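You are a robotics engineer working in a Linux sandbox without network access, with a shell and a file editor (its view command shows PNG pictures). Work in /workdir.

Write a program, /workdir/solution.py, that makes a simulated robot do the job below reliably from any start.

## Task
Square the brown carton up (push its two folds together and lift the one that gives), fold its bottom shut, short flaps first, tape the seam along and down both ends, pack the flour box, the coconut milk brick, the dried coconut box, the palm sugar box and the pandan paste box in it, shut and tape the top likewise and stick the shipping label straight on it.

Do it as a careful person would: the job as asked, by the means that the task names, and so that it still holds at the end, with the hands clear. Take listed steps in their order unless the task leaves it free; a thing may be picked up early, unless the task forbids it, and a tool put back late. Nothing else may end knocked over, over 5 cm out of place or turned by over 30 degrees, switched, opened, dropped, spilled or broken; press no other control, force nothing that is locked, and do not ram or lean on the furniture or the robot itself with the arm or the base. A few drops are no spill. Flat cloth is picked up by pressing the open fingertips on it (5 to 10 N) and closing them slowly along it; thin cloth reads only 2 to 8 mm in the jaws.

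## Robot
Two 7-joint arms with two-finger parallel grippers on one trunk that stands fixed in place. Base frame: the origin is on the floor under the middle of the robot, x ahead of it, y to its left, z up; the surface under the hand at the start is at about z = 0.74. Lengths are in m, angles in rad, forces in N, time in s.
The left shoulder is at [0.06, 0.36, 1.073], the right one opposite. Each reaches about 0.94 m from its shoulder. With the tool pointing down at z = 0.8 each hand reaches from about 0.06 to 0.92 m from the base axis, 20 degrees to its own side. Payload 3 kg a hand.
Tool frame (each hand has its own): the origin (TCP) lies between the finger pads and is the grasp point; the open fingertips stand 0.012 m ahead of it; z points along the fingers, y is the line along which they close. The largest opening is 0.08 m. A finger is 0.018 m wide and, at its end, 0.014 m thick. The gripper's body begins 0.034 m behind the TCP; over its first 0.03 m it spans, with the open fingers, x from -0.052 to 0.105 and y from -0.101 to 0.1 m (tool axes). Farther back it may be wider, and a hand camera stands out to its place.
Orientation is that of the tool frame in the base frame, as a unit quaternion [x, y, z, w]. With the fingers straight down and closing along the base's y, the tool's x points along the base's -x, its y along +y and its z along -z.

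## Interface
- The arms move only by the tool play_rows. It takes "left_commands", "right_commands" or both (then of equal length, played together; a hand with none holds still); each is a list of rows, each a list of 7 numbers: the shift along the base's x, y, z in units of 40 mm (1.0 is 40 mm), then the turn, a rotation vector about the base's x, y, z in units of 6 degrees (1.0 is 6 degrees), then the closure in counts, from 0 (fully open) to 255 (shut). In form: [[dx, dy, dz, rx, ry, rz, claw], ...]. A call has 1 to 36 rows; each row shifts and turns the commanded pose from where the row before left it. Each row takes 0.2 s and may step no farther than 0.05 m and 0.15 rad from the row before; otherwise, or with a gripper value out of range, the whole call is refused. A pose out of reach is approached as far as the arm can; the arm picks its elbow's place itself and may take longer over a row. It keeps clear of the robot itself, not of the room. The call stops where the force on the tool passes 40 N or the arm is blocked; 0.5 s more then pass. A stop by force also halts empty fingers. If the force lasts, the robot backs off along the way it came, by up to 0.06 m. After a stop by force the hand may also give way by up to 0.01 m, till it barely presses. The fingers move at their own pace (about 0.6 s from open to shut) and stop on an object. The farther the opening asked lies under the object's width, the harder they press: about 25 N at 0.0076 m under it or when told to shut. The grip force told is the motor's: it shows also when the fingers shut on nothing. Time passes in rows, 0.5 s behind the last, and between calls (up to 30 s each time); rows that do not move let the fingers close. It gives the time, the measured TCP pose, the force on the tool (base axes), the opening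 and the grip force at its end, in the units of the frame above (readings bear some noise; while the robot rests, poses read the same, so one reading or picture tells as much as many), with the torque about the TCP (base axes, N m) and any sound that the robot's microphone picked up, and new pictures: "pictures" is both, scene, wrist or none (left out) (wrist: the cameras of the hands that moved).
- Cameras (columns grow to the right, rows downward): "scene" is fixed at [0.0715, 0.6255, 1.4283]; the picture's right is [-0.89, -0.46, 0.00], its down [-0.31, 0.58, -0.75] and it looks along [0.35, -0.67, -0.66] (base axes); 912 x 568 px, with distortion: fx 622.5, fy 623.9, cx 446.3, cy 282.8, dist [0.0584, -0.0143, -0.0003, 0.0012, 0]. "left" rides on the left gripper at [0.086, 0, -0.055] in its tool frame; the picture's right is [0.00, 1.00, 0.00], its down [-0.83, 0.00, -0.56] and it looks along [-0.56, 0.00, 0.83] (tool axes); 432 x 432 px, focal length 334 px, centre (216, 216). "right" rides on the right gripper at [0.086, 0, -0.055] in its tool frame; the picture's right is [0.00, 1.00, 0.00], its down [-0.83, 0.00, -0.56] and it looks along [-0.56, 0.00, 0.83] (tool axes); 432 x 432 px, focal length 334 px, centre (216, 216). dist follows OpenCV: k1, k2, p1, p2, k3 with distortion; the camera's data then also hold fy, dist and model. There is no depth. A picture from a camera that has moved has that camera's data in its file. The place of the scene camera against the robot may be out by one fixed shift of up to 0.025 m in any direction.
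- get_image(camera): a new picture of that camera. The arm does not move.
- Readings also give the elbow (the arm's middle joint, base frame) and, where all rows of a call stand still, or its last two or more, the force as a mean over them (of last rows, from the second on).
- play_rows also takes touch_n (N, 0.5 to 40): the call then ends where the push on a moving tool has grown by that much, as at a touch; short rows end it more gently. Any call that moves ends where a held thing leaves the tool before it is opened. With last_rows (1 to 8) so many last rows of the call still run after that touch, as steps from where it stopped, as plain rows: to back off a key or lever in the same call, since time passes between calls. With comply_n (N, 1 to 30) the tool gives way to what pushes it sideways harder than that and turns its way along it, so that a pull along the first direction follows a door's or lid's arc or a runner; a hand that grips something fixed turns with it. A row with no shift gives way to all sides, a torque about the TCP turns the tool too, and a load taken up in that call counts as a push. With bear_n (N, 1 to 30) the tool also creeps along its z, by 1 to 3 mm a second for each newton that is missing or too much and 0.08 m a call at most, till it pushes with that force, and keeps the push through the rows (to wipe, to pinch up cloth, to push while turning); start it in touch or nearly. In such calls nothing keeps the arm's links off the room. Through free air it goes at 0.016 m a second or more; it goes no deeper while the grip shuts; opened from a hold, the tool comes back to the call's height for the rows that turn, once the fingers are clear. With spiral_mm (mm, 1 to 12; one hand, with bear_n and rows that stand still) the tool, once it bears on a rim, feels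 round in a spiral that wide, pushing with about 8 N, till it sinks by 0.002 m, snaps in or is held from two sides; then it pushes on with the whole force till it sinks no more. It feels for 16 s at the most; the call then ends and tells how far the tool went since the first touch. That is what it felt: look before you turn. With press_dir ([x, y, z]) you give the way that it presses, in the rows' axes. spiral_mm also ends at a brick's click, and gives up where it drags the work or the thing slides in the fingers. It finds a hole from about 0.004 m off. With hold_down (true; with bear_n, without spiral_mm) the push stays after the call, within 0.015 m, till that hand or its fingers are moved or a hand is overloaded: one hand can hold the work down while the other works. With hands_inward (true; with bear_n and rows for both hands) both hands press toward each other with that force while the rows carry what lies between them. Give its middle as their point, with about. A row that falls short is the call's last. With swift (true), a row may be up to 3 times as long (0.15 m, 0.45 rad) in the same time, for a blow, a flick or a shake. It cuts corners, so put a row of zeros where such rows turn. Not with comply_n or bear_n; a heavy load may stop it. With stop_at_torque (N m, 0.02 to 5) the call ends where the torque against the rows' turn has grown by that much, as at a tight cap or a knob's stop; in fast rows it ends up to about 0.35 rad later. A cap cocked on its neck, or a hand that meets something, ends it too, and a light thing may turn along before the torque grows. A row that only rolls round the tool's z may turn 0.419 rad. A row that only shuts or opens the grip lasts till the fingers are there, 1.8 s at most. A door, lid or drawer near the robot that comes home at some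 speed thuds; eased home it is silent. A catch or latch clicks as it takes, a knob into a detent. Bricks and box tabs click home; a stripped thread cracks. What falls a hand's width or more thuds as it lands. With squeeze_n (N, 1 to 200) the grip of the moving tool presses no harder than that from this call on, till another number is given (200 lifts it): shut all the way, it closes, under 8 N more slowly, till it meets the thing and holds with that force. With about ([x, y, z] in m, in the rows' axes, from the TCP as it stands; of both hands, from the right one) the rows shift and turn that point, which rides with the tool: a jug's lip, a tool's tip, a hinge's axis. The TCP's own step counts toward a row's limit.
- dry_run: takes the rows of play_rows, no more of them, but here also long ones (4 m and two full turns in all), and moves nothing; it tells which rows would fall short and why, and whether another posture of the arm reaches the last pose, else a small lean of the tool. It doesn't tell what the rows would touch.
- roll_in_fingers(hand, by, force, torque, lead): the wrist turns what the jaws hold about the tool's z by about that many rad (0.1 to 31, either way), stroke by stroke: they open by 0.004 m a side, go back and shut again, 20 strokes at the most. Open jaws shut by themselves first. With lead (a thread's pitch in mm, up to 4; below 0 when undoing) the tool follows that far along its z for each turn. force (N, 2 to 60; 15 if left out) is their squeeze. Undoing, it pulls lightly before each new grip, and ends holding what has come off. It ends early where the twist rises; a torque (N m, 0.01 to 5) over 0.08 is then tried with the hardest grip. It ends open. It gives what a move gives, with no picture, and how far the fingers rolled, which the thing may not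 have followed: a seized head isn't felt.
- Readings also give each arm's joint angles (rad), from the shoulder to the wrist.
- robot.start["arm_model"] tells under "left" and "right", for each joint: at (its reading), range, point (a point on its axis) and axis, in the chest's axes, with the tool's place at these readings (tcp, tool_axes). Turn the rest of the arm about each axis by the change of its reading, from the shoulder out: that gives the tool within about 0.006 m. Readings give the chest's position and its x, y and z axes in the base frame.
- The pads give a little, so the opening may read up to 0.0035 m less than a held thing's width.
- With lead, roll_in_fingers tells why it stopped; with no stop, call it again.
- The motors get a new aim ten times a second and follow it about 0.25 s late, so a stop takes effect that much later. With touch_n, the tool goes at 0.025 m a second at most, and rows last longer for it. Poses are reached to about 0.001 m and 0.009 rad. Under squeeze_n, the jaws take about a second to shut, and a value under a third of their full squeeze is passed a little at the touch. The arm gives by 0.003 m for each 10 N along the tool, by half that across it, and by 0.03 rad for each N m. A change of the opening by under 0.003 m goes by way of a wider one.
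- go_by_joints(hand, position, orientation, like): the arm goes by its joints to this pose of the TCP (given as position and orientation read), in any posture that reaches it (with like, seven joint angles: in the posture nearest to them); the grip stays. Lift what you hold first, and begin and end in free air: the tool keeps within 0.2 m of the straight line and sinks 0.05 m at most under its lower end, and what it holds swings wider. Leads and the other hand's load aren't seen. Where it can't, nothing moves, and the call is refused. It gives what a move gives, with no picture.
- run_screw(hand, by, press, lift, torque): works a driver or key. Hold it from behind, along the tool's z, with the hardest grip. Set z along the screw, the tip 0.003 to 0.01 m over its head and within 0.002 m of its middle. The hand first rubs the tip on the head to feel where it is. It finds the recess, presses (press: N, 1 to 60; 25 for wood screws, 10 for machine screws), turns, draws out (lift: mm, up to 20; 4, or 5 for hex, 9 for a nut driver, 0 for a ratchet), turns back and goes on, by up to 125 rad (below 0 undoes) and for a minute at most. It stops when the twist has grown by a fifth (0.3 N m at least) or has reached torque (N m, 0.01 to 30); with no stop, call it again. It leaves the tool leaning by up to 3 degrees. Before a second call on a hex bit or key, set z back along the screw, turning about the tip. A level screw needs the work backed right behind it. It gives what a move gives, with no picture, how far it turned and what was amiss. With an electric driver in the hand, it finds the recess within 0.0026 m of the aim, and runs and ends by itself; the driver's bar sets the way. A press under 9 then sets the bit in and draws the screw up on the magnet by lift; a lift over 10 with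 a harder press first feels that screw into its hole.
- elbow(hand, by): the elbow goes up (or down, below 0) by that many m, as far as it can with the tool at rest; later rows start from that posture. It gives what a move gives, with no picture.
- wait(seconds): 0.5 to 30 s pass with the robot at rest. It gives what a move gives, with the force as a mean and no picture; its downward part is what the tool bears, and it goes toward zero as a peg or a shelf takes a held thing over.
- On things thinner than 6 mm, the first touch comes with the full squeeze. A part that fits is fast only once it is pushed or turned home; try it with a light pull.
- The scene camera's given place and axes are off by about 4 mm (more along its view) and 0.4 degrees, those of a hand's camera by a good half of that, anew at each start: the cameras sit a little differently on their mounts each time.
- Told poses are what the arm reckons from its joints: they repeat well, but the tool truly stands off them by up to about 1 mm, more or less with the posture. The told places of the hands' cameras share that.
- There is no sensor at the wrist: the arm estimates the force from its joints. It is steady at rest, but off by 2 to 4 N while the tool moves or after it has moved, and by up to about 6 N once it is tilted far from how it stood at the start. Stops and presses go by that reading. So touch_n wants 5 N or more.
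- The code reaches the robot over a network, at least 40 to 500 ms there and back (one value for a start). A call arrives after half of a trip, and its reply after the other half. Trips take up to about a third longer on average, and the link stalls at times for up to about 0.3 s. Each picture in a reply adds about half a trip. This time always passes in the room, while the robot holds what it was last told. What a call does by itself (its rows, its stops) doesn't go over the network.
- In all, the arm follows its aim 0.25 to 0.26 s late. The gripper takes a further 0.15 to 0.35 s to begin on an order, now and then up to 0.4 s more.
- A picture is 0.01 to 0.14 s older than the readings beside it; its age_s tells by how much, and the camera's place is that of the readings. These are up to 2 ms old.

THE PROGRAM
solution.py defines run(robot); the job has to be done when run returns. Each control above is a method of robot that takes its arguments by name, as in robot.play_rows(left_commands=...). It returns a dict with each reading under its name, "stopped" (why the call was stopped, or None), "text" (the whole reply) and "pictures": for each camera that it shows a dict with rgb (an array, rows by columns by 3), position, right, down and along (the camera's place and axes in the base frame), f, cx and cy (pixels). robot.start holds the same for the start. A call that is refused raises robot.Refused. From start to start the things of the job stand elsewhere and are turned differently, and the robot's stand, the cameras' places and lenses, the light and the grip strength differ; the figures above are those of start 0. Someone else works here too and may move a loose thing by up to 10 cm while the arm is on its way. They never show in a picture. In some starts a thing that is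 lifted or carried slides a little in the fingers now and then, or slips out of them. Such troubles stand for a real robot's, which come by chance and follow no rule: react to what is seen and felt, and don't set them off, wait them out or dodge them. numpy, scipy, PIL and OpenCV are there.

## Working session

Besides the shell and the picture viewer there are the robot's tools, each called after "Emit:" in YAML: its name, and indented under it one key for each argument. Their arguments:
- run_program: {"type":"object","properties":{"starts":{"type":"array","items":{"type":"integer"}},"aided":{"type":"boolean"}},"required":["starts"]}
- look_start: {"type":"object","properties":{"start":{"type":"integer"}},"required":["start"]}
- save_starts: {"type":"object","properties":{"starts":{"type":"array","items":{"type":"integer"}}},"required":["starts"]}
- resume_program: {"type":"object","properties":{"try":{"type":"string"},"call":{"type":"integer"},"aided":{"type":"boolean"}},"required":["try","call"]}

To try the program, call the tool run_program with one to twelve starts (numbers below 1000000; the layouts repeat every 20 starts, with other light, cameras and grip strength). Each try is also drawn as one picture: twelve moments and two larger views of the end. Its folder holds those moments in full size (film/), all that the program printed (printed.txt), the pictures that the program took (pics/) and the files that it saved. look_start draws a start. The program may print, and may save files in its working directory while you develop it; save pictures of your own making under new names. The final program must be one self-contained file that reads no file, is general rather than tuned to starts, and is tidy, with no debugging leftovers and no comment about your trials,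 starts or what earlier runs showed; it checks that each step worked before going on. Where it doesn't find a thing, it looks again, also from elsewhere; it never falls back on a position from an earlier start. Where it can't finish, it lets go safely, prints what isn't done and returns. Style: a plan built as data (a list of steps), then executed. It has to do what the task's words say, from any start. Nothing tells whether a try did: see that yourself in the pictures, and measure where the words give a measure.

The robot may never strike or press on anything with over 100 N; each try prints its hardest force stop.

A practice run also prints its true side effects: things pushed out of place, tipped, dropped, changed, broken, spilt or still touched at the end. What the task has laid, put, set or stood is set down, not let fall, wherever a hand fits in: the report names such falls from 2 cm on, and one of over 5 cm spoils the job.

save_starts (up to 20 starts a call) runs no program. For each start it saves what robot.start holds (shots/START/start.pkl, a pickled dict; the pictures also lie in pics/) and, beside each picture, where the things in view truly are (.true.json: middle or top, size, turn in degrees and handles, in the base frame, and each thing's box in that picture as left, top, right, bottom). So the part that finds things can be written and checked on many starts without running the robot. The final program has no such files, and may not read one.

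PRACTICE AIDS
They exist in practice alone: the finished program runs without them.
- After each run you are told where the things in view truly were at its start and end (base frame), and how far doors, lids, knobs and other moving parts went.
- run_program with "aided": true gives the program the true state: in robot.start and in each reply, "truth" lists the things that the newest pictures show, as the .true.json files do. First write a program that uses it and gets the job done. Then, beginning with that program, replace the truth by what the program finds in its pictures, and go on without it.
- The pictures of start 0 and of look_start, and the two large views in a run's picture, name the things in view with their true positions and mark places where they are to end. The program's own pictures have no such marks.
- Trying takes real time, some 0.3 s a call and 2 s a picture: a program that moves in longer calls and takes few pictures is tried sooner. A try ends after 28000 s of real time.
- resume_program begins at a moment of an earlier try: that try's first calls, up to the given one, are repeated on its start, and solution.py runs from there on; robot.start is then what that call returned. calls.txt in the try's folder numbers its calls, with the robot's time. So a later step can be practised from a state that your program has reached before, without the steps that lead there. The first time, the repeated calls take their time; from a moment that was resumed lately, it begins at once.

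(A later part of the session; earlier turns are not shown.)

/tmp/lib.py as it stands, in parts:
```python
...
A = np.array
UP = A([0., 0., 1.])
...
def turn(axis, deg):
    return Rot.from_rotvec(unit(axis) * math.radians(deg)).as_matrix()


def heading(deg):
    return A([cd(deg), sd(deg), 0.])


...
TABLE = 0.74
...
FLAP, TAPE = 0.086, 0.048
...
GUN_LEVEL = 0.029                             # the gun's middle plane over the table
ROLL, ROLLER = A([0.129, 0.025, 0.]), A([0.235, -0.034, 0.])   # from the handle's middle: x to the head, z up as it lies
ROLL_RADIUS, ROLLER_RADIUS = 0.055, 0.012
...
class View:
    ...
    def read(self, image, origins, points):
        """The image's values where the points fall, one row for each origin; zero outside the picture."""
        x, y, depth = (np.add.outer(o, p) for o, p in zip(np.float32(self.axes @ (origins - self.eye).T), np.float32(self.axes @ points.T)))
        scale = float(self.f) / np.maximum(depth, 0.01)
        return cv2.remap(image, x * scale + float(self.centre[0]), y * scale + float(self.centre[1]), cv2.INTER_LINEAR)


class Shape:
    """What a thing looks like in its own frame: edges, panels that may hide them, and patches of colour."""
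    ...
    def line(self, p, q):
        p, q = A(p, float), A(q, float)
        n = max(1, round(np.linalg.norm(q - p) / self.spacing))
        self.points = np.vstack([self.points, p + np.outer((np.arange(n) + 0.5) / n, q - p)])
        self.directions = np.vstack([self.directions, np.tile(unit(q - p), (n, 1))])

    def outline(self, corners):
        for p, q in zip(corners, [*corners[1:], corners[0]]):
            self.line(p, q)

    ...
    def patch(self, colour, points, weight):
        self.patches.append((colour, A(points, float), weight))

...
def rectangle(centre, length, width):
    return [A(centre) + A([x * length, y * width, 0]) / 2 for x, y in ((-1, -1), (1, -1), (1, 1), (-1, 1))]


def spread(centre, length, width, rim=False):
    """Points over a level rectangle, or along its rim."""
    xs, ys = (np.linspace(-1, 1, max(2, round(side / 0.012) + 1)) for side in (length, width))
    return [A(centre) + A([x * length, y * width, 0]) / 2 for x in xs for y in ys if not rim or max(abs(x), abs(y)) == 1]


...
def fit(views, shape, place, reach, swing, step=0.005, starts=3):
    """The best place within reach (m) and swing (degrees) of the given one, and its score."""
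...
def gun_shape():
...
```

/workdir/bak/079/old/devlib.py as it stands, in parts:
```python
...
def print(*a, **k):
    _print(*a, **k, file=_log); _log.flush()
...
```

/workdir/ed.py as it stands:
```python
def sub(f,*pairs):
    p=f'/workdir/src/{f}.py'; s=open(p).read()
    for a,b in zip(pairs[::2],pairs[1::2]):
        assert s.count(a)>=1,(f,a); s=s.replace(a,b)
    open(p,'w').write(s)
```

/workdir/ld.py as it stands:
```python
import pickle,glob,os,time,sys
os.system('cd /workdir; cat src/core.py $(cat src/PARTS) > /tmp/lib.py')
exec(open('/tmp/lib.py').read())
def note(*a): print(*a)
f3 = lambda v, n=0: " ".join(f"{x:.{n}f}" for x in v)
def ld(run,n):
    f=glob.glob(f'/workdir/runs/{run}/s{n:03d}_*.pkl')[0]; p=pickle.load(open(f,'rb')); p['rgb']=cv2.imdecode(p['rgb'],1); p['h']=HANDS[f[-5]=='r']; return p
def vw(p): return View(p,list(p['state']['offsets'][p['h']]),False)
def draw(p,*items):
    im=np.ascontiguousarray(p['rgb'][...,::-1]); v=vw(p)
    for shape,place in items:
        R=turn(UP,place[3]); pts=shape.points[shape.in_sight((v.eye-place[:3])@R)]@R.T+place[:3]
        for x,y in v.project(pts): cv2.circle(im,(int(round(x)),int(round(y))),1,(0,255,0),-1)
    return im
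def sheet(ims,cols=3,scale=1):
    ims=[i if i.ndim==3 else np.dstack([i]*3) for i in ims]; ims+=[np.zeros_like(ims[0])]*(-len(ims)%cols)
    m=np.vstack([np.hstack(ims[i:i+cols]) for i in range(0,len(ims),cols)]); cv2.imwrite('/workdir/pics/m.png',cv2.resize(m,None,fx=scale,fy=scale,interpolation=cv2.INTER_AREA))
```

View /workdir/pics/m.png

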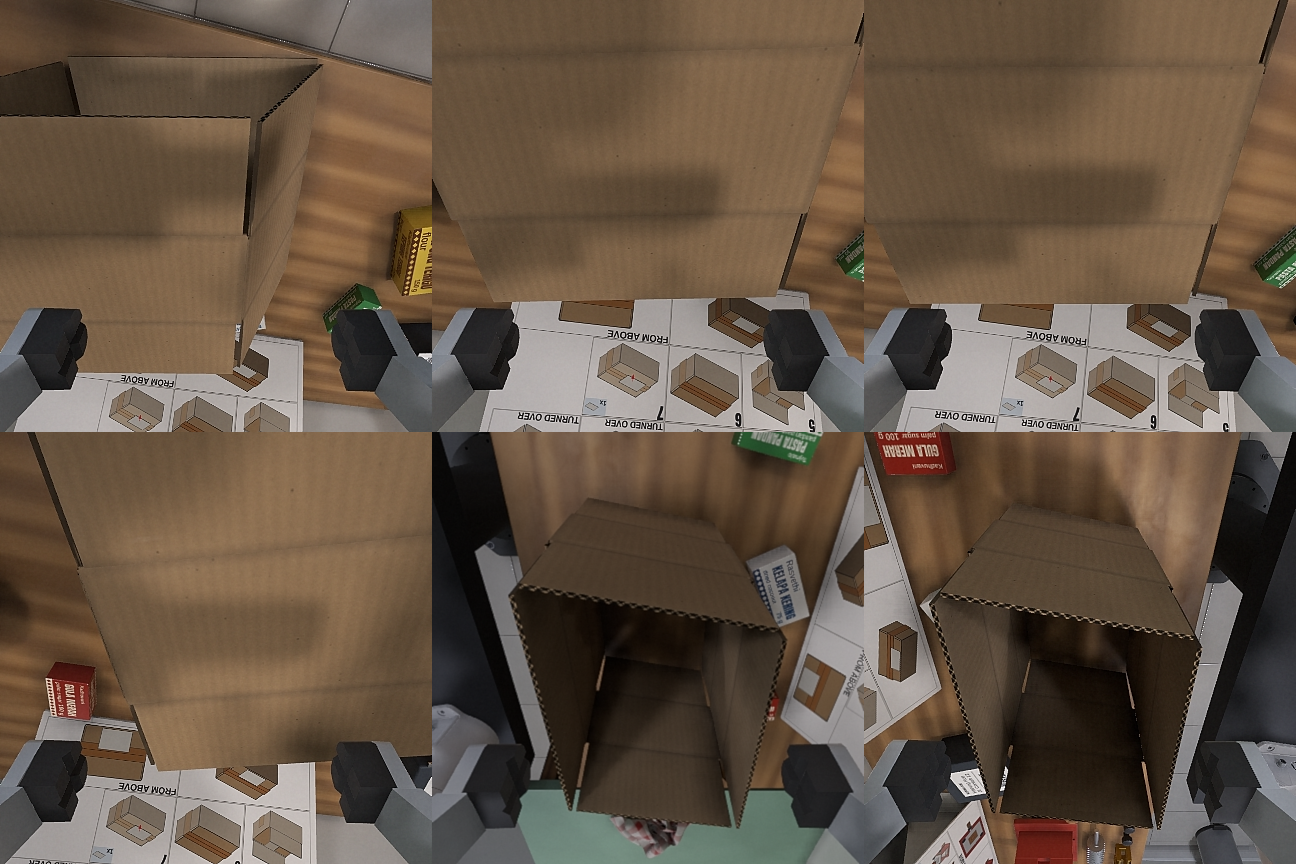

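```bash
cd /workdir; cat src/pack.py
```

```text
GRIP_DEPTH = 0.002                            # the TCP under the top of a box
PITCH = 8                                     # the hand leans toward its back in the carton, so that its camera fits in
OFF_CENTRE = 0.0195                           # the TCP from the carton's middle
PACKING_ORDER = list(BOXES)
SURELY_INSIDE, MAYBE_INSIDE = 0.75, 0.45       # scores of a box seen in the carton
SET_AT, PUSHED_TO = 0.031, 0.082              # a box for an end is set down and then pushed this far from the middle
DEEPEST = 0.783                               # any deeper, the wrist would meet the flaps


def over_box(place, size, yaw, lean, pitch, shift, rise, up=0.):
    """A hand at a box; shift moves it along the box, as far as the carton allows, and rise makes the grip shallower."""
    R = turn(UP, yaw) @ DOWN
    at = A([*place[:2], place[2] + size[2] - GRIP_DEPTH - 0.0005 * max(0, abs(lean) - 12) + rise + up]) - R[:, 0] * max(shift, size[0] / 2 - 0.056)
    return at, turn(R[:, 0], lean) @ R @ turn([0, 1, 0], pitch)


class Packer(Taper):
    """Packs the boxes."""

    rearranged = False                        # whether the fingers have been after the present box in the carton
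    failed_grasps = failed_shoves = ()        # what has been tried in vain to get hold of it

    def opening(self, name):
        return min(0.08, self.sizes[name][1] + 0.013)

    def tried_in_vain(self, name):
        """The ways in which the hand has failed to take a box from where it lies now."""
        return [way for at, way in self.failed_grasps if np.linalg.norm(at[:2] - self.places[name][:2]) < 0.015]

    def grasps(self, name, spots):
        """Ways to take a box, as (hand, yaw, lean, pitch, shift, rise), with their room and merit for each spot of the carton."""
        place, size, tried = self.places[name], self.sizes[name], self.tried_in_vain(name)
        blocks = self.blocks([name, 'carton', *PACKING_ORDER[:PACKING_ORDER.index(name)]])
        for shifts, rises in (([0], [0]), ([0, -0.014, 0.012, 0.022], [0, 0.006])):
            ways = [(h, wrap(place[3] + flip - 35) + 35, *rest) for h, s in SIDES if s * place[1] < 0.06 for flip in (0, 180)
                    for rest in itertools.product(range(-18, 19, 6), (PITCH, PITCH - 7, PITCH + 6), shifts, rises) if abs(rest[0]) + 1000 * rest[3] < 19]
            poses = [over_box(place, size, *way[1:]) for way in ways]
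            hulls = A([np.vstack([hand_hull(pose, self.opening(name)), wrist_hull(way[0], pose)]) for way, pose in zip(ways, poses)])
            yaw, lean, pitch, shift, rise = A([way[1:] for way in ways]).T
            strain = np.abs(yaw - [10 if way[0] == 'left' else 30 for way in ways])
            reach = A([arm_span(way[0], *pose) for way, pose in zip(ways, poses)])
            failed = A([any(way[2] == old[2] and abs(way[1] - old[1]) < 30 for old in tried) for way in ways])
            cost = (0.00002 * (strain + lean ** 2) + 0.001 * np.maximum(0, strain - 125) + 0.0002 * np.abs(pitch - PITCH) + 0.002 * failed
                    + 0.2 * np.abs(shift) + 0.4 * rise + 0.5 * np.maximum(0, reach - WIDEST) + 0.1 * np.maximum(0, TIGHTEST - reach))
            room = self.room(hulls, blocks)
            best = np.argsort(cost - np.minimum(room, 0.01))[:60]
            if room[best[0]] > 0.005:
                break
        by_carton = self.room_by_carton(hulls[best], spots, self.places['carton'][3])
        room = np.minimum(room[best], by_carton - 0.008 * len(tried))
        return [ways[k] for k in best], room, np.minimum(room, 0.01) - cost[best]

    def best_grasp(self, name):
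        ways, room, merit = self.grasps(name, [self.places['carton']])
        return ways[merit.argmax()], room[0, merit.argmax()]

    def make_room(self, name):
        """Moves the carton where it is least in the way of taking this box, and of taking the later ones."""
        def merit(spots):
            now, *later = (self.grasps(other, spots)[2].max(1) for other in PACKING_ORDER[PACKING_ORDER.index(name):])
            return 1.5 * now + 0.2 * np.sum(np.clip(later, -0.01, 0.004), axis=0)

        self.move_carton(-90, 90, TOP_UP, TOP_UP, 0.38, merit)
        self.measure_carton()

    def make_way_for(self, h):
        other = HANDS[h == 'left']
        if np.linalg.norm(self.p[other] - PARKED[other]) > 0.03:
            self.travel(0, **{other: (PARKED[other], DOWN)})

    def beside_carton(self, point):
        """How far a point lies outside the carton's walls, seen from above."""
        c, u, far = self.carton()
        return max(abs((point[:3] - c) @ u) - LENGTH / 2, abs((point[:3] - c) @ far) - WIDTH / 2)

    def over(self, point):
        """A place for the hand above a point: low enough for the shelf, and beside the carton high enough for its flaps."""
        return A([*point[:2], 0.91 if self.beside_carton(point) > 0.11 else 0.955])

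    def find_box(self, name):
        def close_view(place):
            h = self.best_grasp(name)[0][0]
            self.make_way_for(h)
            R = turn(UP, np.clip(wrap(place[3], 180), -70, 70)) @ DOWN
            return h, (self.over(place) + R[:, 0] * 0.02, R)

        self.places[name][2] = TABLE
        return self.find(name, close_view)

    def close_on(self, h, name, pose, squeeze):
        """Comes down round a box with open fingers and grips it."""
        size = self.sizes[name]
        blocked = self.go(h, *pose, step=0.005, touch_n=8)
        blocked and note('   blocked', f3((self.p[h] - pose[0]) * 1000), f3(self.joints(h), 2), T(self, name))  #dev
        require(not blocked or self.p[h][2] < self.places[name][2] + size[2] + 0.0055, f'something is in the way of the {name}')
        self.grip(h, 255, squeeze_n=squeeze)
        show(self, 'gripped')  #dev
        require(-0.009 < self.width(h) - size[1] < 0.012, f'the fingers have missed the {name}')
        self.held, self.holder, self.taken_at = name, h, (self.p[h], self.R[h])

    def plan_shove(self, h, name, direction, length, by_top):
        """Shut fingers that push a box from behind or draw it by its top: how good that is, the way it goes and their pose."""
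        place, size, blocks = self.places[name], self.sizes[name], self.blocks([name])
        n, outline = heading(place[3] + direction), place[:3] + A(spread(UP * 0.02, *size[:2], rim=True)) @ turn(UP, place[3]).T
        d = n * length
        clear = min(self.room(outline + d * k, blocks) for k in (0.25, 0.5, 0.75, 1)) > min(self.room(outline, blocks) - 0.002, 0.004)
        if not clear or (outline + d)[:, 0].min() < self.front + 0.015:
            return -1, d, None, by_top

        def pose(attitude):
            R = over_box(place, size, *attitude, 0, 0)[1]
            tips = A([(x, y, z) for x in (-0.009, 0.009) for y in (-0.015, 0.015) for z in (0, -0.015)]) @ R.T
            if by_top:
                return place[:3] + UP * (size[2] - tips[:, 2].min()) - n * (size[1] / 2 - 0.013) - R[:, 2] * TIP, R
            return place[:3] + UP * (size[2] - 0.015) - n * (size[direction // 90 % 2] / 2 + 0.006 + max(tips @ n)) - R[:, 2] * TIP, R

        yaws = [yaw for yaw in wrap(place[3], 90) + A([-90, 0, 90]) if yaw > -105]
        attitudes = A(list(itertools.product(yaws, (0, -10, 10, -18, 18), (0, -12, 12))))
        hulls = A([np.vstack([hand_hull(pose(a), 0), wrist_hull(h, pose(a))]) for a in attitudes])
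        hand_room = self.room(np.concatenate([hulls, hulls + d / 2, hulls + d], axis=1), blocks)
        reach = A([max(arm_span(h, p, R), arm_span(h, p + d, R)) for p, R in map(pose, attitudes)])
        ease = (np.minimum(hand_room - 0.004, 0) - 0.3 * np.maximum(0, reach - WIDEST - 0.02)
                - 0.000004 * (np.abs(attitudes[:, 0] - 20) + np.sum(attitudes[:, 1:] ** 2, axis=1)))
        self.places[name] = place + [*d, 0]
        room, self.places[name] = self.best_grasp(name)[1], place
        failed = sum(n @ old > 0.9 and by_top == old_by_top for old, old_by_top in self.failed_shoves)
        return min(room, 0.012) - 0.04 * length + 2 * ease.max() - 0.004 * by_top - 0.008 * failed, d, pose(attitudes[ease.argmax()]), by_top

    def shove_clear(self, name):
        """Shoves a box out of a tight spot, or over from its end."""
        (h, *_), room = self.best_grasp(name)
        if self.sizes[name][2] > 0.06:
            shoves, room = [(90, 0.08, False), (270, 0.08, False)], -0.01
        else:
            shoves = [*itertools.product(range(0, 360, 90), (0.025, 0.05, 0.08), [False]), *itertools.product(range(0, 360, 45), (0.025, 0.05), [True])]
        rating, d, pose, by_top = max((self.plan_shove(h, name, *shove) for shove in shoves), key=lambda plan: plan[0])
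        note('   shove', h, by_top, f3(d[:2] * 1000), f3([room * 1000, rating * 1000]), pose and f3(Rot.from_matrix(pose[1] @ DOWN.T).as_euler('ZYX', True)))  #dev
        if rating < room:
            return
        self.failed_shoves += ((unit(d), by_top),)
        self.make_way_for(h)
        self.travel(255, True, **{h: (self.over(pose[0]), pose[1])})
        self.raise_elbow(h)
        if not self.reaches(**{h: [pose, (pose[0] + d, None)]}):
            note('   shove out of reach')  #dev
            return
        self.go(h, pose[0] + UP * (0.012 if by_top else 0.027), step=0.02, hold=2, squeeze_n=8)
        if by_top:
            require(self.by(h, -UP * 0.02, step=0.002, touch_n=5), f'the {name} is not under the fingertips')
            self.path(**{h: [(self.p[h] - UP * 0.003, None), (self.p[h] - UP * 0.003 + d, None)]}, step=0.004, hold=2)
        else:
            require(not self.go(h, pose[0], step=0.005, touch_n=8), f'there is no room to push the {name}')
            self.by(h, d + unit(d) * 0.006, step=0.005, touch_n=14)
        show(self, 'shoved', [h])  #dev
        self.by(h, UP * 0.06 - unit(d) * 0.004, step=0.015)
        before, self.places[name] = self.places[name], self.places[name] + [*d, 0]
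        if (self.find_box(name) - before)[:3] @ unit(d) > 0.01:
            self.failed_shoves = ()

    def take_box(self, name, squeeze):
        if self.best_grasp(name)[1] < (0.009 if self.tried_in_vain(name) else 0.001) or abs(self.places['carton'][3] + 90) > 8:
            self.make_room(name)
        self.find_box(name)
        for _ in range(2):
            if self.sizes[name][2] > 0.06 or self.best_grasp(name)[1] < (0.004 if self.tried_in_vain(name) else 0):
                self.shove_clear(name)
        place, size = self.places[name], self.sizes[name]
        (h, *way), room = self.best_grasp(name)
        note('   variant', h, f3(way[:3]), way[3:], round(room * 1000))  #dev
        require(size[2] < 0.06, f'the {name} stands on end')
        require(room > -0.008 or self.troubled, f'there is no room to take the {name}')
        self.failed_grasps += ((place.copy(), (h, *way)),)
        self.make_way_for(h)
        self.ease()
        above = over_box(place, size, *way, self.over(place)[2] - place[2] - size[2])
        if np.linalg.norm(self.p[h] - above[0]) > 0.08:
            self.travel(**{h: above})
        midway = turn(UP, (wrist_yaw(self.R[h]) + wrist_yaw(above[1])) / 2) @ DOWN
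        self.path(**{h: [(None, midway), (*unfolded(h, *above), claw(self.opening(name))), over_box(place, size, *way, 0.05)]}, step=0.03)
        self.raise_elbow(h)
        if room > 0.004:
            self.go(h, *over_box(place, size, *way, 0.022), step=0.015)
        self.close_on(h, name, over_box(place, size, *way), squeeze)
        self.path(**{h: [(self.p[h] + UP * 0.035, None), unfolded(h, self.p[h] + UP * 0.075, self.R[h])]}, step=0.008)
        self.failed_grasps = self.failed_shoves = ()
        return h

    def put_box_back(self):
        h, (p, R) = self.holder, self.taken_at
        self.travel(**{h: (p + UP * 0.04, R)})
        self.go(h, p, step=0.004, touch_n=6)
        self.grip(h, claw(self.opening(self.held)))
        self.held, self.let_go_at = None, self.pos(h)

    def inside(self, end, height, back=0.):
        """A hand in the open carton; end runs from -1 to 1 as far as it gets along the carton."""
        c, u, far = self.carton()
        R = turn(far, -8 * end) @ tool(-UP * cd(PITCH) - far * sd(PITCH), -far)
        return A([*c[:2], max(height, DEEPEST)]) + far * (OFF_CENTRE - back) + u * end * 0.023, R

    def surface(self, low, high):
        """The highest of the boxes in this stretch of the carton's length, or else its floor, which is thicker toward the ends."""
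        floor = TABLE + BOARD * (1 + (max(-low, high) > 0.06))
        return max([floor, *(top for start, end, top in self.packed.values() if start < high and end > low)])

    def middle_spot(self, name):
        """Where a box for the middle goes: onto the one that lies there, or else so near to the lower end that the next can slide across."""
        under = [(top, (start + end) / 2) for start, end, top in self.packed.values() if start < 0 < end]
        if under or len(self.packed) < 2:
            return np.clip(max(under)[1], -0.009, 0.009) if under else 0.
        side = min((-1, 1), key=lambda side: self.surface(side * PUSHED_TO, side * PUSHED_TO))
        edge = min([abs(e) for start, end, _ in self.packed.values() for e in (start, end) if e * side > 0], default=0)
        return side * np.clip(edge - self.sizes[name][1] / 2 - 0.017, 0, 0.014)

    def floor(self, name, side):
        """The height at which a box comes to rest in the middle (side 0) or on its way to an end."""
        half = self.sizes[name][1] / 2 - 0.004
        low, high = sorted((side * SET_AT, side * PUSHED_TO)) if side else [self.middle_spot(name)] * 2
        return self.surface(low - half, high + half)

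    def reach_in(self, h, closure=None):
        brim = self.carton()[0][2] + RIM + FLAP
        self.travel(closure, **{h: self.inside(0, brim + 0.07, 0.012)})
        self.raise_elbow(h)
        way_in = [self.inside(0, brim - down, back) for down, back in ((-0.01, 0.012), (0.05, 0.007), (0.06, -0.002), (0.085, -0.002))]
        require(not self.path(**{h: way_in}, step=0.005, touch_n=15), 'the hand does not go into the carton')
        self.go(h, *self.inside(0, brim - 0.09), step=0.012)

    def draw_out(self, h):
        brim, clear = self.carton()[0][2] + RIM + FLAP, self.p[h][2] + 0.025
        self.path(**{h: [self.inside(0, clear), self.inside(0, max(clear, brim - 0.06)), self.inside(0, brim + 0.06, 0.008)]}, step=0.02)

    def set_down(self, h, name, side):
        size = self.sizes[name]
        top, along = self.floor(name, side) + size[2], side * SET_AT if side else self.middle_spot(name)
        end = side or along / 0.025
        way = [self.inside(side, top + 0.012)] if side else [self.inside(0, top + 0.008), self.inside(end, top + 0.008)]
        self.path(**{h: way}, step=0.012, hold=1)
        show(self, f'in {end:.2f} {top*1000:.0f}')  #dev
        self.go(h, *self.inside(end, self.surface(along, along) + size[2] - 0.006), step=0.002, touch_n=5)
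        show(self, 'set')  #dev
        self.held, self.let_go_at = None, self.pos(h)
        self.grip(h, claw(size[1] + (0.014 if side else 0.006)))
        level = self.p[h][2] > top - 0.015
        self.go(h, self.p[h] - self.R[h][:, 2] * 0.026 + (UP - self.carton()[2]) * 0.003, step=0.01)
        if side and level:
            self.push_aside(h, top, side)

    def push_aside(self, h, top, side):
        """The shut fingers come down behind a box and push it to the end of the carton as they open."""
        self.go(h, *self.inside(0, top + TIP + 0.012), step=0.01)
        self.grip(h, 255, squeeze_n=8)
        at, upright = self.inside(0, top - 0.001)
        behind = at - self.carton()[1] * side * 0.016, upright
        self.path(**{h: [self.inside(-side, top + TIP + 0.012), self.inside(-side, top - 0.001), behind]}, step=0.008)
        spreading = [(None, None, claw(w)) for w in (0.015, 0.03, 0.045, 0.06, 0.07, 0.08, 0.08, 0.08)]
        self.path(**{h: [*spreading, (at, None)]}, step=0.004, hold=2)
        show(self, 'pushed')  #dev
        self.grip(h, claw(0.06))

    def look_inside(self, h, name):
        """Where in the carton a box matches best, on its floor or on another box, and how well."""
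        c, u, far = self.carton()
        views = self.look(**{h: view_pose(c - far * 0.05 + UP * 0.38, c, -u)})
        if np.linalg.norm(fit(views, self.shape('carton'), self.places['carton'], 0.04, 6, 0.005, 1)[0][:2] - c[:2]) > 0.009:
            self.measure_carton()
            c, u, far = self.carton()
        levels = [TABLE + 1.5 * BOARD, *(top for *_, top in self.packed.values()), *(self.floor(name, side) for side in (0, -1, 1))]
        floors = {round((level - TABLE) / 0.02): level for level in levels}.values()
        found = [fit(views, self.shape(name), [*c[:2], floor, bearing(far)], 0.1, 90, 0.006) for floor in floors]
        place, score = max(found, key=lambda f: f[1] * (self.beside_carton(f[0]) < 0))
        vouch(self, name, place, score, 1)  #dev
        return place, score * (self.beside_carton(place) < 0)

    def fell_inside(self, name):
        """After trouble: finds the box again, and tells whether it lies in the carton."""
        place, score, at = None, 0, self.let_go_at
        if at is not None and self.beside_carton(at) < 0.05:
            place, score = self.look_inside('right', name)
            if score > (MAYBE_INSIDE if self.beside_carton(at) < 0 and at[2] < self.carton_top() else SURELY_INSIDE):
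                self.places[name] = place
                return True
        if at is not None:
            self.places[name][:2] = at[:2]
        try:
            if self.beside_carton(self.find_box(name)) > 0:
                self.let_go_at = None
                return False
        except Trouble:
            if score <= MAYBE_INSIDE:
                raise
        self.places[name] = place if score > MAYBE_INSIDE else self.look_inside('right', name)[0]
        return True

    def rearrange(self, name, squeeze, side):
        """Brings a box that has fallen into the carton to its place, as far as the fingers get at it."""
        c, u, far = self.carton()
        place, size = self.places[name], self.sizes[name]
        along, askew, top = (place[:3] - c) @ u, abs(wrap(place[3] - bearing(far), 180)), place[2] + size[2]
        within_fingers = abs(along) < 0.04 and (side or abs(along) > 0.012 or askew > 8)
        if askew > 28 or not within_fingers and not (side and abs(along) < PUSHED_TO - 0.012):
            return
        self.make_way_for('right')
        self.reach_in('right', 0)
        if within_fingers:
            end = np.clip(along / 0.023, -1, 1)
            self.go('right', *self.inside(end, top + TIP + 0.008), step=0.012)
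            self.close_on('right', name, self.inside(end, top - GRIP_DEPTH), squeeze)
            self.by('right', UP * 0.012, step=0.004)
            self.set_down('right', name, side)
        else:
            self.push_aside('right', top, int(np.sign(along)))
        self.draw_out('right')
        self.places[name] = self.look_inside('right', name)[0]

    def pack(self, name, squeeze, at_an_end):
        if self.held and self.beside_carton(self.taken_at[0]) > 0:
            self.put_box_back()
        if not self.held and (self.troubled or not self.packed):
            self.measure_carton()
        side = min((-1, 1, 0), key=lambda side: self.floor(name, side) + 0.03 * (bool(side) != at_an_end))
        if self.troubled and not self.held and self.fell_inside(name):
            if not self.rearranged:
                self.rearranged = True
                self.rearrange(name, squeeze, side)
        else:
            h = self.holder if self.held else self.take_box(name, squeeze)
            self.reach_in(h)
            self.set_down(h, name, side)
            self.draw_out(h)
            self.places[name], score = self.look_inside(h, name)
            require(score > MAYBE_INSIDE, f'the {name} is not to be seen in the carton')
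        c, u, _ = self.carton()
        place, size = self.places[name], self.sizes[name]
        along, half = (place[:3] - c) @ u, np.abs(u @ turn(UP, place[3]))[:2] @ size[:2] / 2
        self.packed[name] = along - half, along + half, place[2] + size[2]
        self.let_go_at, self.rearranged, self.failed_grasps, self.failed_shoves = None, False, (), ()
```

```bash
cd /workdir; for s in 28 107; do echo == $s; awk '/^16 /,/^17 /' runs/079_start$s/log.txt | cut -c1-170 | grep -v "^STOPPED" | head -62; done
```

```text
== 28
16 pack the pandan paste box #320 t=964 real=1049
      tipped? (0.034, 0.034, 0.085) 0.58
   pandan pa 0.85 @ 710 88 -15 err -1.3 1.0 0.2 z 17 (s51)
   variant left -15 -12 8 [0.012, 0] 3
  [gripped] #327 |L 720 86 771 F -1 -2 4 w32 |R 420 -420 1080 F 1 -0 -1 w80
TROUBLE ['pack:1646', 'take_box:1503', 'path:170'] stopped in row 6 (left hand): the held thing left the tool; the commanded pose is now the measured one
  [trouble] #328 |L 720 86 803 F -2 -0 0 w20 |R 420 -420 1080 F 2 -1 -1 w80
   carton 0.20 @ 516 -225 -89 err -0.1 -1.6 -0.0 z 52 up 1.00 res 1 rW=90 lT=-9 (s53)
      tipped? (0.034, 0.034, 0.085) 0.53
   pandan pa 0.82 @ 712 94 -14 err -1.0 0.6 0.3 z 17 (s54)
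   carton 0.20 @ 516 -224 -89 err -0.0 -1.3 0.0 z 52 up 1.00 res 1 rW=90 lT=-9 (s56)
   spot 514 -130 room 113/44
   spins (-25, -25)
  [clamp -6.3] #350 |L 516 -87 821 F -2 14 1 w30 |R 518 -364 821 F -0 -17 -1 w31
  [turned] #352 |L 515 7 846 F 0 15 -1 w30 |R 514 -270 846 F -1 -16 -3 w30
  [down] #353 |L 516 7 822 F -2 12 1 w30 |R 515 -270 822 F -2 -16 2 w30
   carton 0.20 @ 516 -133 -90 err 0.0 -1.9 0.4 z 53 up 1.00 res 1 rW=90 lT=-9 (s58)
      tipped? (0.034, 0.034, 0.085) 0.53
   pandan pa 0.77 @ 712 93 -14 err -1.0 0.2 0.3 z 17 (s59)
   shove left True -12 -49 -6 -1 76 0 10
  [shoved] #367 |L 704 48 785 F -1 1 0 w0
      tipped? (0.034, 0.034, 0.085) 0.59
   pandan pa 0.84 @ 708 71 -15 err -0.8 -1.0 1.2 z 17 (s60)
      tipped? (0.034, 0.034, 0.085) 0.55
   pandan pa 0.86 @ 708 72 -16 err -0.8 0.0 0.4 z 17 (s61)
   shove left True -13 -48 -6 1 74 0 10
  [shoved] #380 |L 698 28 785 F -1 -0 0 w0
   pandan pa 1.00 @ 700 34 -16 err -1.4 -0.5 -0.3 z 17 (s62)
   variant right -16 -12 14 [0, 0] 4
  [gripped] #389 |L 400 331 1080 F -2 -2 1 w80 |R 700 33 772 F -1 -2 2 w31
TROUBLE ['pack:1646', 'take_box:1503', 'path:170'] stopped in row 9 (right hand): the held thing left the tool; the commanded pose is now the measured one
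  [trouble] #390 |L 400 330 1080 F -2 -2 0 w80 |R 700 33 827 F 1 -1 0 w20
   carton 0.19 @ 517 -129 -90 err 1.3 2.4 0.6 z 53 up 1.00 res 1 rW=90 lT=-9 (s64)
   pandan pa 0.93 @ 703 42 -16 err -1.4 0.4 -0.3 z 17 (s65)
   carton 0.18 @ 515 -132 -90 err -0.2 -1.4 0.2 z 53 up 1.00 res 1 rW=90 lT=-9 (s67)
   spot 514 -170 room 101/51
   spins (-25, -25)
  [clamp -6.8] #412 |L 516 4 821 F -1 14 1 w31 |R 517 -273 821 F 0 -18 -2 w30
  [turned] #414 |L 514 -33 845 F 0 13 -2 w30 |R 515 -310 847 F 0 -17 -3 w30
  [down] #415 |L 514 -33 822 F -1 13 1 w30 |R 515 -310 822 F -1 -18 -3 w30
   carton 0.19 @ 515 -173 -90 err -0.3 -1.2 0.3 z 53 up 1.00 res 1 rW=90 lT=-9 (s69)
      tipped? (0.034, 0.034, 0.085) 0.57
   pandan pa 0.89 @ 702 42 -16 err -1.8 0.4 -0.3 z 17 (s70)
   shove left True 12 -22 -4 6 74 -0 10
  [shoved] #429 |L 712 23 785 F -1 -1 3 w0
   pandan pa 0.92 @ 710 30 -16 err -1.4 -0.7 0.7 z 17 (s71)
   shove right False 48 -14 2 7 72 12 -10
  [shoved] #439 |R 701 34 770 F 1 -0 -2 w0
   pandan pa 0.91 @ 755 16 -18 err -1.0 -0.2 -0.2 z 17 (s72)
   variant right -18 -6 1 [0, 0] 11
  [gripped] #447 |L 400 330 1080 F -1 -2 0 w80 |R 756 15 772 F -0 -1 1 w31
  [in -0.14 819] #453 |L 400 330 1080 F -1 -2 1 w80 |R 535 -172 830 F -3 -4 6 w28
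  [set] #454 |L 400 330 1080 F -1 -2 1 w80 |R 535 -172 829 F 1 -1 -1 w28
   pandan pa 0.77 @ 531 -170 -3 err -0.6 -0.3 -0.6 z 59 (s73)
17 set it within easy reach #459 t=1331 real=1362
== 107
16 pack the pandan paste box #317 t=926 real=1059
      tipped? (0.034, 0.034, 0.085) 0.51
   pandan pa 0.89 @ 644 96 -15 err -0.5 -0.8 -0.2 z 17 (s47)
   variant left -15 -6 14 [0, 0] 7
  [gripped] #325 |L 644 96 772 F -2 1 3 w32 |R 420 -419 1079 F 1 1 2 w80
  [in -1.00 821] #331 |L 462 -14 833 F -0 0 -1 w29 |R 420 -419 1079 F 1 -0 2 w80
  [set] #332 |L 461 -14 819 F -2 1 -0 w29 |R 420 -419 1079 F 1 -0 1 w80
TROUBLE ['pack:1648', 'set_down:1566', 'push_aside:1574', 'path:170'] stopped in row 9 (left hand): the force on the tool passed its limit at 41 N (the readings are from 
  [trouble] #337 |L 462 -60 838 F 0 4 4 w0 |R 420 -419 1079 F 1 -2 2 w80
   carton 0.22 @ 441 -40 -90 err 0.5 -3.9 -0.4 !! z 52 up 1.00 res 1 rW=90 lT=-7 (s49)
   pandan pa 0.76 @ 464 5 -1 err -0.4 0.2 1.1 z 24 (s50)
TROUBLE ['pack:1644', 'rearrange:1631', 'push_aside:1570', 'go:185', 'path:170'] stopped in row 4 (right hand): the force on the tool passed its limit at 51 N (the readin
  [trouble] #356 |L 400 331 1080 F -1 0 -0 w80 |R 463 -39 831 F -1 -1 6 w80
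   carton 0.23 @ 441 -40 -90 err 0.5 -3.5 -0.2 !! z 52 up 1.00 res 1 rW=90 lT=-7 (s52)
   pandan pa 0.74 @ 464 5 0 err -0.4 -0.2 2.1 z 24 (s53)
17 set it within easy reach #369 t=1043 real=1166
```

```bash
cd /workdir; awk '/^12 /,/^16 /' runs/079_start107/log.txt | cut -c1-150 | grep -v "^STOPPED" | head -50; grep -h -A2 "variant" runs/07[579]_*/log.txt | grep -v "^--" | awk '/variant/{v=$0} /gripped/{g=$0; getline; print v, ($0 ~ /STOPPED|TROUBLE/ ? "SLIP" : ""), match(g,/w3[0-4]/) ? "pandan" : ""}' | grep pandan | sort -k4,4n | cut -c1-60; python3 - <<'EOF'
exec(open('/workdir/ld.py').read())
ims=[draw(ld('079_start107',n)) for n in (46,50,53)]+[draw(ld('079_start28',n)) for n in (51,54,62)]
sheet(ims,3)
EOF
```

```text
12 pack the flour box #205 t=644 real=789
   flour box 0.98 @ 462 165 -6 err -0.7 -2.0 -0.0 z 20 (s33)
   variant left -6 0 8 [0, 0] 21
  [gripped] #213 |L 467 166 777 F 0 1 5 w52 |R 420 -419 1078 F -0 -1 3 w80
  [in -1.00 787] #219 |L 468 -124 797 F -2 0 -1 w52 |R 420 -419 1078 F -0 -1 3 w80
  [set] #220 |L 468 -124 784 F -1 0 -0 w52 |R 420 -419 1078 F 0 0 2 w80
  [pushed] #226 |L 466 -150 787 F -3 -1 1 w80 |R 420 -419 1078 F -2 -0 1 w80
   flour box 0.94 @ 464 -69 1 err -1.0 -0.7 0.5 z 27 (s34)
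13 pack the coconut milk brick #230 t=708 real=850
   coconut m 1.09 @ 471 272 -33 err -0.8 -0.7 -0.3 z 18 (s35)
   variant left -33 -12 8 [0, 0] 13
  [gripped] #237 |L 472 272 774 F -1 0 -0 w53 |R 420 -419 1078 F 0 0 2 w80
  [in 1.00 783] #243 |L 467 -172 795 F -1 0 -1 w52 |R 420 -419 1078 F -1 -1 1 w80
  [set] #244 |L 467 -172 784 F -2 1 1 w52 |R 420 -419 1078 F -1 -1 1 w80
  [pushed] #250 |L 467 -148 783 F -0 1 0 w80 |R 420 -419 1078 F 1 -1 2 w80
   coconut m 0.73 @ 467 -228 0 err -0.2 -0.5 0.0 z 25 (s36)
14 pack the dried coconut box #254 t=769 real=903
   dried coc 1.22 @ 661 -9 81 err -1.6 -1.5 -0.2 z 19 (s37)
   variant right 81 6 14 [0, 0] 8
  [gripped] #262 |L 400 330 1080 F -1 0 -0 w80 |R 662 -9 774 F -0 0 1 w56
  [in 0.40 782] #268 |L 400 330 1080 F -1 0 0 w80 |R 466 -157 787 F -0 -0 2 w56
  [set] #269 |L 400 330 1080 F -1 -0 1 w80 |R 467 -157 781 F -0 -1 3 w56
   dried coc 1.24 @ 468 -157 -1 err -0.6 0.3 0.1 z 24 (s38)
15 pack the palm sugar box #274 t=820 real=951
   carton 0.25 @ 449 -145 -89 err 1.0 -0.3 0.5 z 52 up 1.00 res 1 rW=90 (s40)
   spot 438 -10 room 72/23
   spins (-25, -25)
  [clamp -4.2] #281 |L 449 -7 822 F -2 15 1 w30 |R 451 -283 819 F 1 -13 0 w30
  [turned] #283 |L 439 128 846 F -0 14 -0 w30 |R 438 -148 843 F 1 -16 -2 w29
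  [down] #284 |L 440 129 822 F -1 4 0 w30 |R 439 -148 820 F 1 -3 2 w30
   carton 0.24 @ 438 -10 -90 err 0.4 0.0 0.2 z 52 up 1.00 res 1 rW=90 (s42)
      tipped? (0.07, 0.034, 0.052) 0.6
      tipped? (0.052, 0.034, 0.07) 0.63
   palm suga 0.88 @ 661 -244 87 err -1.4 -1.0 0.6 z 17 (s43)
   variant right -93 -6 8 [0, 0] 13
  [gripped] #297 |L 400 330 1080 F -1 0 0 w80 |R 661 -244 771 F 1 -0 2 w53
  [in 1.00 817] #303 |L 400 330 1080 F -2 -0 -1 w80 |R 458 -33 829 F -0 -1 2 w53
  [set] #304 |L 400 330 1080 F -1 1 -0 w80 |R 458 -33 820 F -1 -1 1 w52
  [pushed] #310 |L 400 330 1080 F -0 0 0 w80 |R 459 -8 819 F -0 3 10 w77
   carton 0.20 @ 441 -37 -90 err 1.3 -3.4 -0.4 !! z 52 up 1.00 res 1 rW=90 lT=-7 (s46)
   palm suga 0.73 @ 457 -77 -1 err -1.6 5.4 -1.3 z 58 (s46)
16 pack the pandan paste box #317 t=926 real=1059
   variant left -115 -12 8 [0.022, 0] 8  pandan
   variant left -13 -12 1 [0, 0] 8  pandan
   variant left -13 -12 1 [0, 0] 9  pandan
   variant left -15 -12 8 [0, 0] 6  pandan
   variant left -15 -12 8 [0.012, 0] 3 SLIP pandan
   variant left -15 -12 8 [0.012, 0] 3 SLIP pandan
   variant left -18 -12 1 [0, 0] 10  pandan
   variant left -59 -12 8 [0, 0] 11  pandan
   variant left -90 -12 8 [0, 0] 10  pandan
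   variant right -15 -12 14 [0, 0] 9 SLIP pandan
   variant right -16 -12 14 [0, 0] 4 SLIP pandan
   variant left -13 -6 8 [0, 0] 1  pandan
   variant left -15 -6 14 [0, 0] 7  pandan
   variant left -16 -6 1 [0, 0] 2  pandan
   variant left 29 -6 1 [0, 0] 10  pandan
   variant right -18 -6 1 [0, 0] 11  pandan
   variant left 13 0 8 [0, 0] 48  pandan
   variant left 13 0 8 [0, 0] 49  pandan
   variant left 15 0 8 [0, 0] 33  pandan
   variant left 29 0 1 [0, 0] 7  pandan
   variant left 52 0 8 [0, 0] 42  pandan
   variant left 100 6 14 [0, 0] 9  pandan
   variant left 116 12 8 [0, 0] 6  pandan
   variant left 42 12 1 [-0.014, 0.006] 9  pandan
   variant left 43 12 1 [-0.014, 0.006] 9  pandan
   variant left 60 12 8 [0, 0] 13 SLIP pandan
   variant left 64 12 8 [0, 0] 9 SLIP pandan
   variant left 65 12 1 [0, 0] 11  pandan
```

View /workdir/pics/m.png

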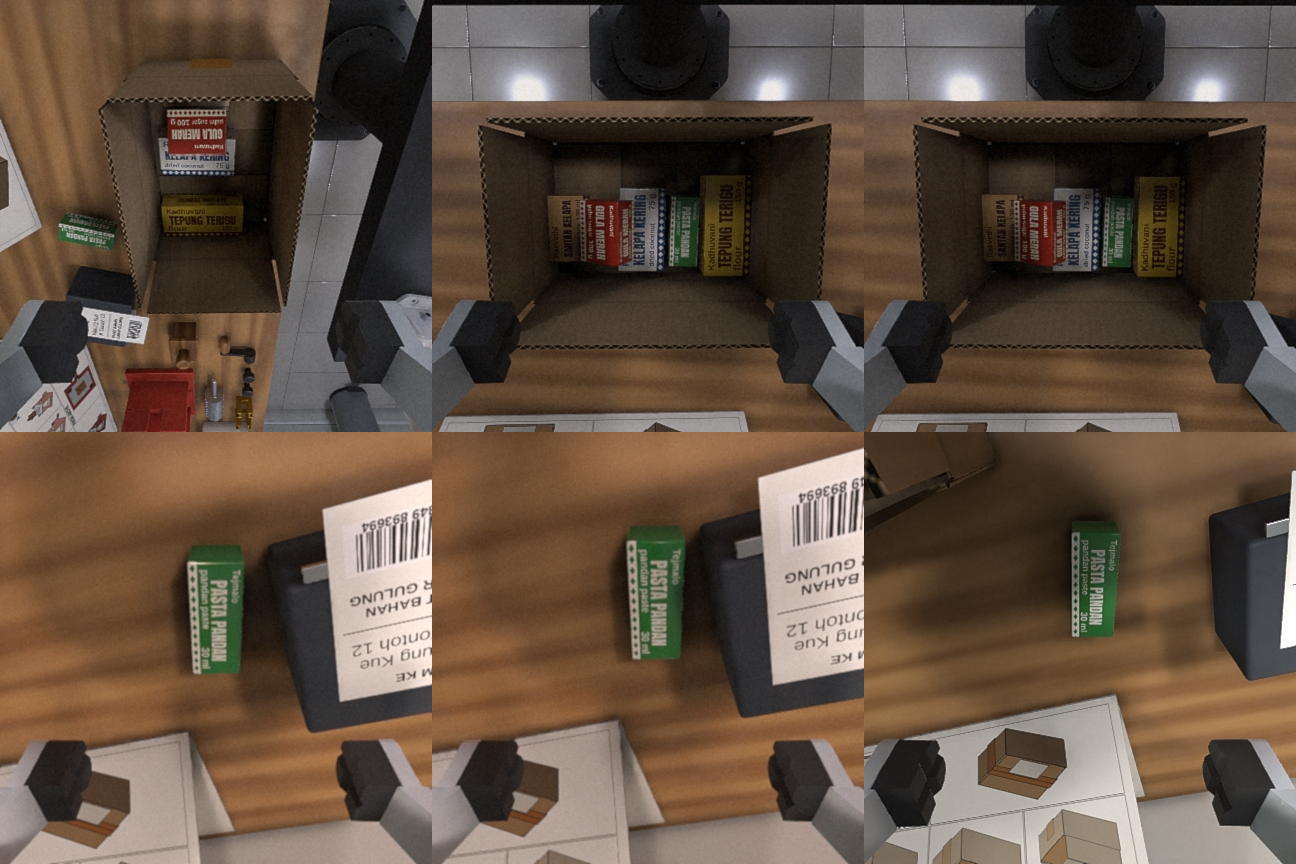

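```bash
cd /workdir; python3 - <<'EOF'
from ed import sub
sub('consts', "ROLL_RADIUS, ROLLER_RADIUS = 0.055, 0.012", """ROLL_RADIUS, ROLLER_RADIUS = 0.055, 0.012
PLATE = ((0.056, -0.012), (0.056, 0.044), (0.157, 0.043), (0.243, -0.027), (0.236, -0.039), (0.16, -0.022))   # the gun's underside
GUN_RESTS = {0: (0, GUN_LEVEL), 180: (4, 0.021), 90: (7, 0.018), -90: (21, 0.032)}   # rolled over so far: its handle's slope and height""")
sub('vision', '''def roller_shape():''', '''def rolled_gun_shape(roll):
    """The gun with its plate up (180), or on an edge with the roll of tape up (90) or down (-90)."""
    slope, height = GUN_RESTS[roll]
    shape, G = Shape(0.005), turn([0, 1, 0], -slope) @ turn([1, 0, 0], roll)

    def placed(points):
        return A(points) @ G.T + UP * height

    def trace(points):
        for p, q in zip(placed(points), placed(points)[1:]):
            shape.line(p, q)

    def handle(points):
        return A(points) @ turn([0, 1, 0], -slope).T + [0.0025, 0, height]

    plate = [(x, y, -GUN_LEVEL) for x, y in PLATE]
    shape.outline(handle(rectangle(UP * 0.007, 0.125, 0.022 if roll == 180 else 0.028)))
    shape.patch('red', handle(spread(UP * 0.01, 0.11, 0.008)), 0.6)
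    if roll == 180:
        trace(plate + plate[:1])
        trace([ROLL - UP * 0.025 + heading(a) * ROLL_RADIUS for a in range(10, 161, 10)])
        shape.patch('brown', placed(spread((0.11, 0.014, -GUN_LEVEL), 0.09, 0.04)), -0.25)
        shape.patch('orange', placed([ROLL - UP * 0.025 + heading(a) * 0.046 for a in range(30, 151, 10)]), 0.15)
        shape.patch('label', placed(spread((0.18, -0.003, -GUN_LEVEL), 0.04, 0.02)), 0.15)
    else:
        rim = [ROLL + heading(roll + a) * ROLL_RADIUS for a in range(-80, 81, 10)]
        for side in (-UP, UP):
            trace([p + side * TAPE / 2 for p in rim])
            trace([rim[0 if roll > 0 else -1] + side * TAPE / 2, ROLLER + side * TAPE / 2])
        trace(plate[1:4] if roll > 0 else [plate[0], plate[5], plate[4]])
        shape.patch('orange', placed([p + UP * z for p in rim[2:-2] for z in (-0.016, 0, 0.016)]), 0.4)
    return shape


def roller_shape():''')
EOF
cat > /tmp/g.py <<'EOF'
exec(open('/workdir/ld.py').read())
shapes={r:(rolled_gun_shape(r) if r else gun_shape()) for r in GUN_RESTS}
ims=[]
for run,ns in (('079_start38',(59,62,64,67,69)),('079_start48',(94,96,109,111)),('079_start36',(23,25,33))):
    for n in ns:
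        p=ld(run,n); v=vw(p); t=[t for t in p['truth'] if 'gun' in t['name']]
        k=(v.eye[2]-TABLE)/-v.axes[2][2]; c=v.eye+v.axes[2]*k; t0=time.time()
        f={r:fit([v],s,[*c[:2],TABLE,0],0.24,180,0.009) for r,s in shapes.items()}
        print(run,n,p['h'],t and (t[0]['handles'][0],t[0]['yaw'],t[0]['tilt']),' | '.join(f"{r}: {s:.2f} {f3(pl[:2]*1000)} {pl[3]:.0f}" for r,(pl,s) in f.items()), round(time.time()-t0,1))
        r=max(f,key=lambda r:f[r][1]); ims.append(draw(p,(shapes[r],f[r][0])))
sheet(ims,4,0.8)
EOF
python3 /tmp/g.py
```

```text
079_start38 59 right ([0.513, -0.522, 0.769], 13.0, 0) 0: 1.35 510 -522 14 | 180: 0.78 533 -517 -167 | 90: 0.77 527 -521 13 | -90: 0.75 648 -464 -164 7.8
079_start38 62 right ([0.612, -0.511, 0.761], 87.0, 176) 0: 0.37 589 -513 85 | 180: 0.63 596 -507 81 | 90: 0.60 595 -502 -101 | -90: 0.63 585 -512 98 6.0
079_start38 64 right ([0.612, -0.511, 0.761], 87.0, 176) 0: 0.43 621 -513 70 | 180: 0.92 610 -512 87 | 90: 0.42 617 -522 89 | -90: 0.35 609 -517 86 4.6
079_start38 67 right ([0.612, -0.511, 0.761], 87.0, 176) 0: 0.46 609 -513 64 | 180: 0.94 611 -513 88 | 90: 0.54 614 -502 -94 | -90: 0.59 678 -375 -100 6.1
079_start38 69 right ([0.612, -0.511, 0.761], 87.0, 176) 0: 0.46 620 -512 70 | 180: 0.89 610 -512 87 | 90: 0.41 617 -527 89 | -90: 0.42 614 -518 91 4.9
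079_start48 94 right ([0.505, -0.718, 0.772], 75.0, 90) 0: 0.49 612 -428 -117 | 180: 0.34 514 -609 -107 | 90: 0.64 501 -621 56 | -90: 0.55 523 -683 74 5.8
079_start48 96 right ([0.505, -0.718, 0.772], 75.0, 90) 0: 0.29 439 -603 -1 | 180: 0.34 745 -357 -1 | 90: 0.54 506 -704 75 | -90: 0.69 506 -701 75 4.4
079_start48 109 right ([0.505, -0.718, 0.772], 75.0, 90) 0: 0.56 511 -700 73 | 180: 0.67 515 -693 -108 | 90: 1.08 511 -695 75 | -90: 1.05 506 -703 75 5.7
079_start48 111 right ([0.505, -0.718, 0.772], 75.0, 90) 0: 0.29 444 -604 -0 | 180: 0.34 745 -364 6 | 90: 0.53 509 -695 75 | -90: 0.74 506 -704 75 4.3
079_start36 23 right ([0.298, -0.591, 0.769], 28.0, 0) 0: 0.78 507 -433 -157 | 180: 0.40 387 -534 -138 | 90: 0.48 431 -499 -169 | -90: 0.49 421 -507 169 5.5
079_start36 25 right ([0.298, -0.591, 0.769], 28.0, 0) 0: 0.95 295 -589 27 | 180: 0.35 592 -360 6 | 90: 0.45 388 -534 65 | -90: 0.42 397 -529 84 4.3
079_start36 33 right ([0.298, -0.591, 0.769], 28.0, 0) 0: 1.36 296 -591 28 | 180: 0.73 310 -584 -152 | 90: 0.73 309 -587 28 | -90: 0.75 416 -501 -150 5.5
```

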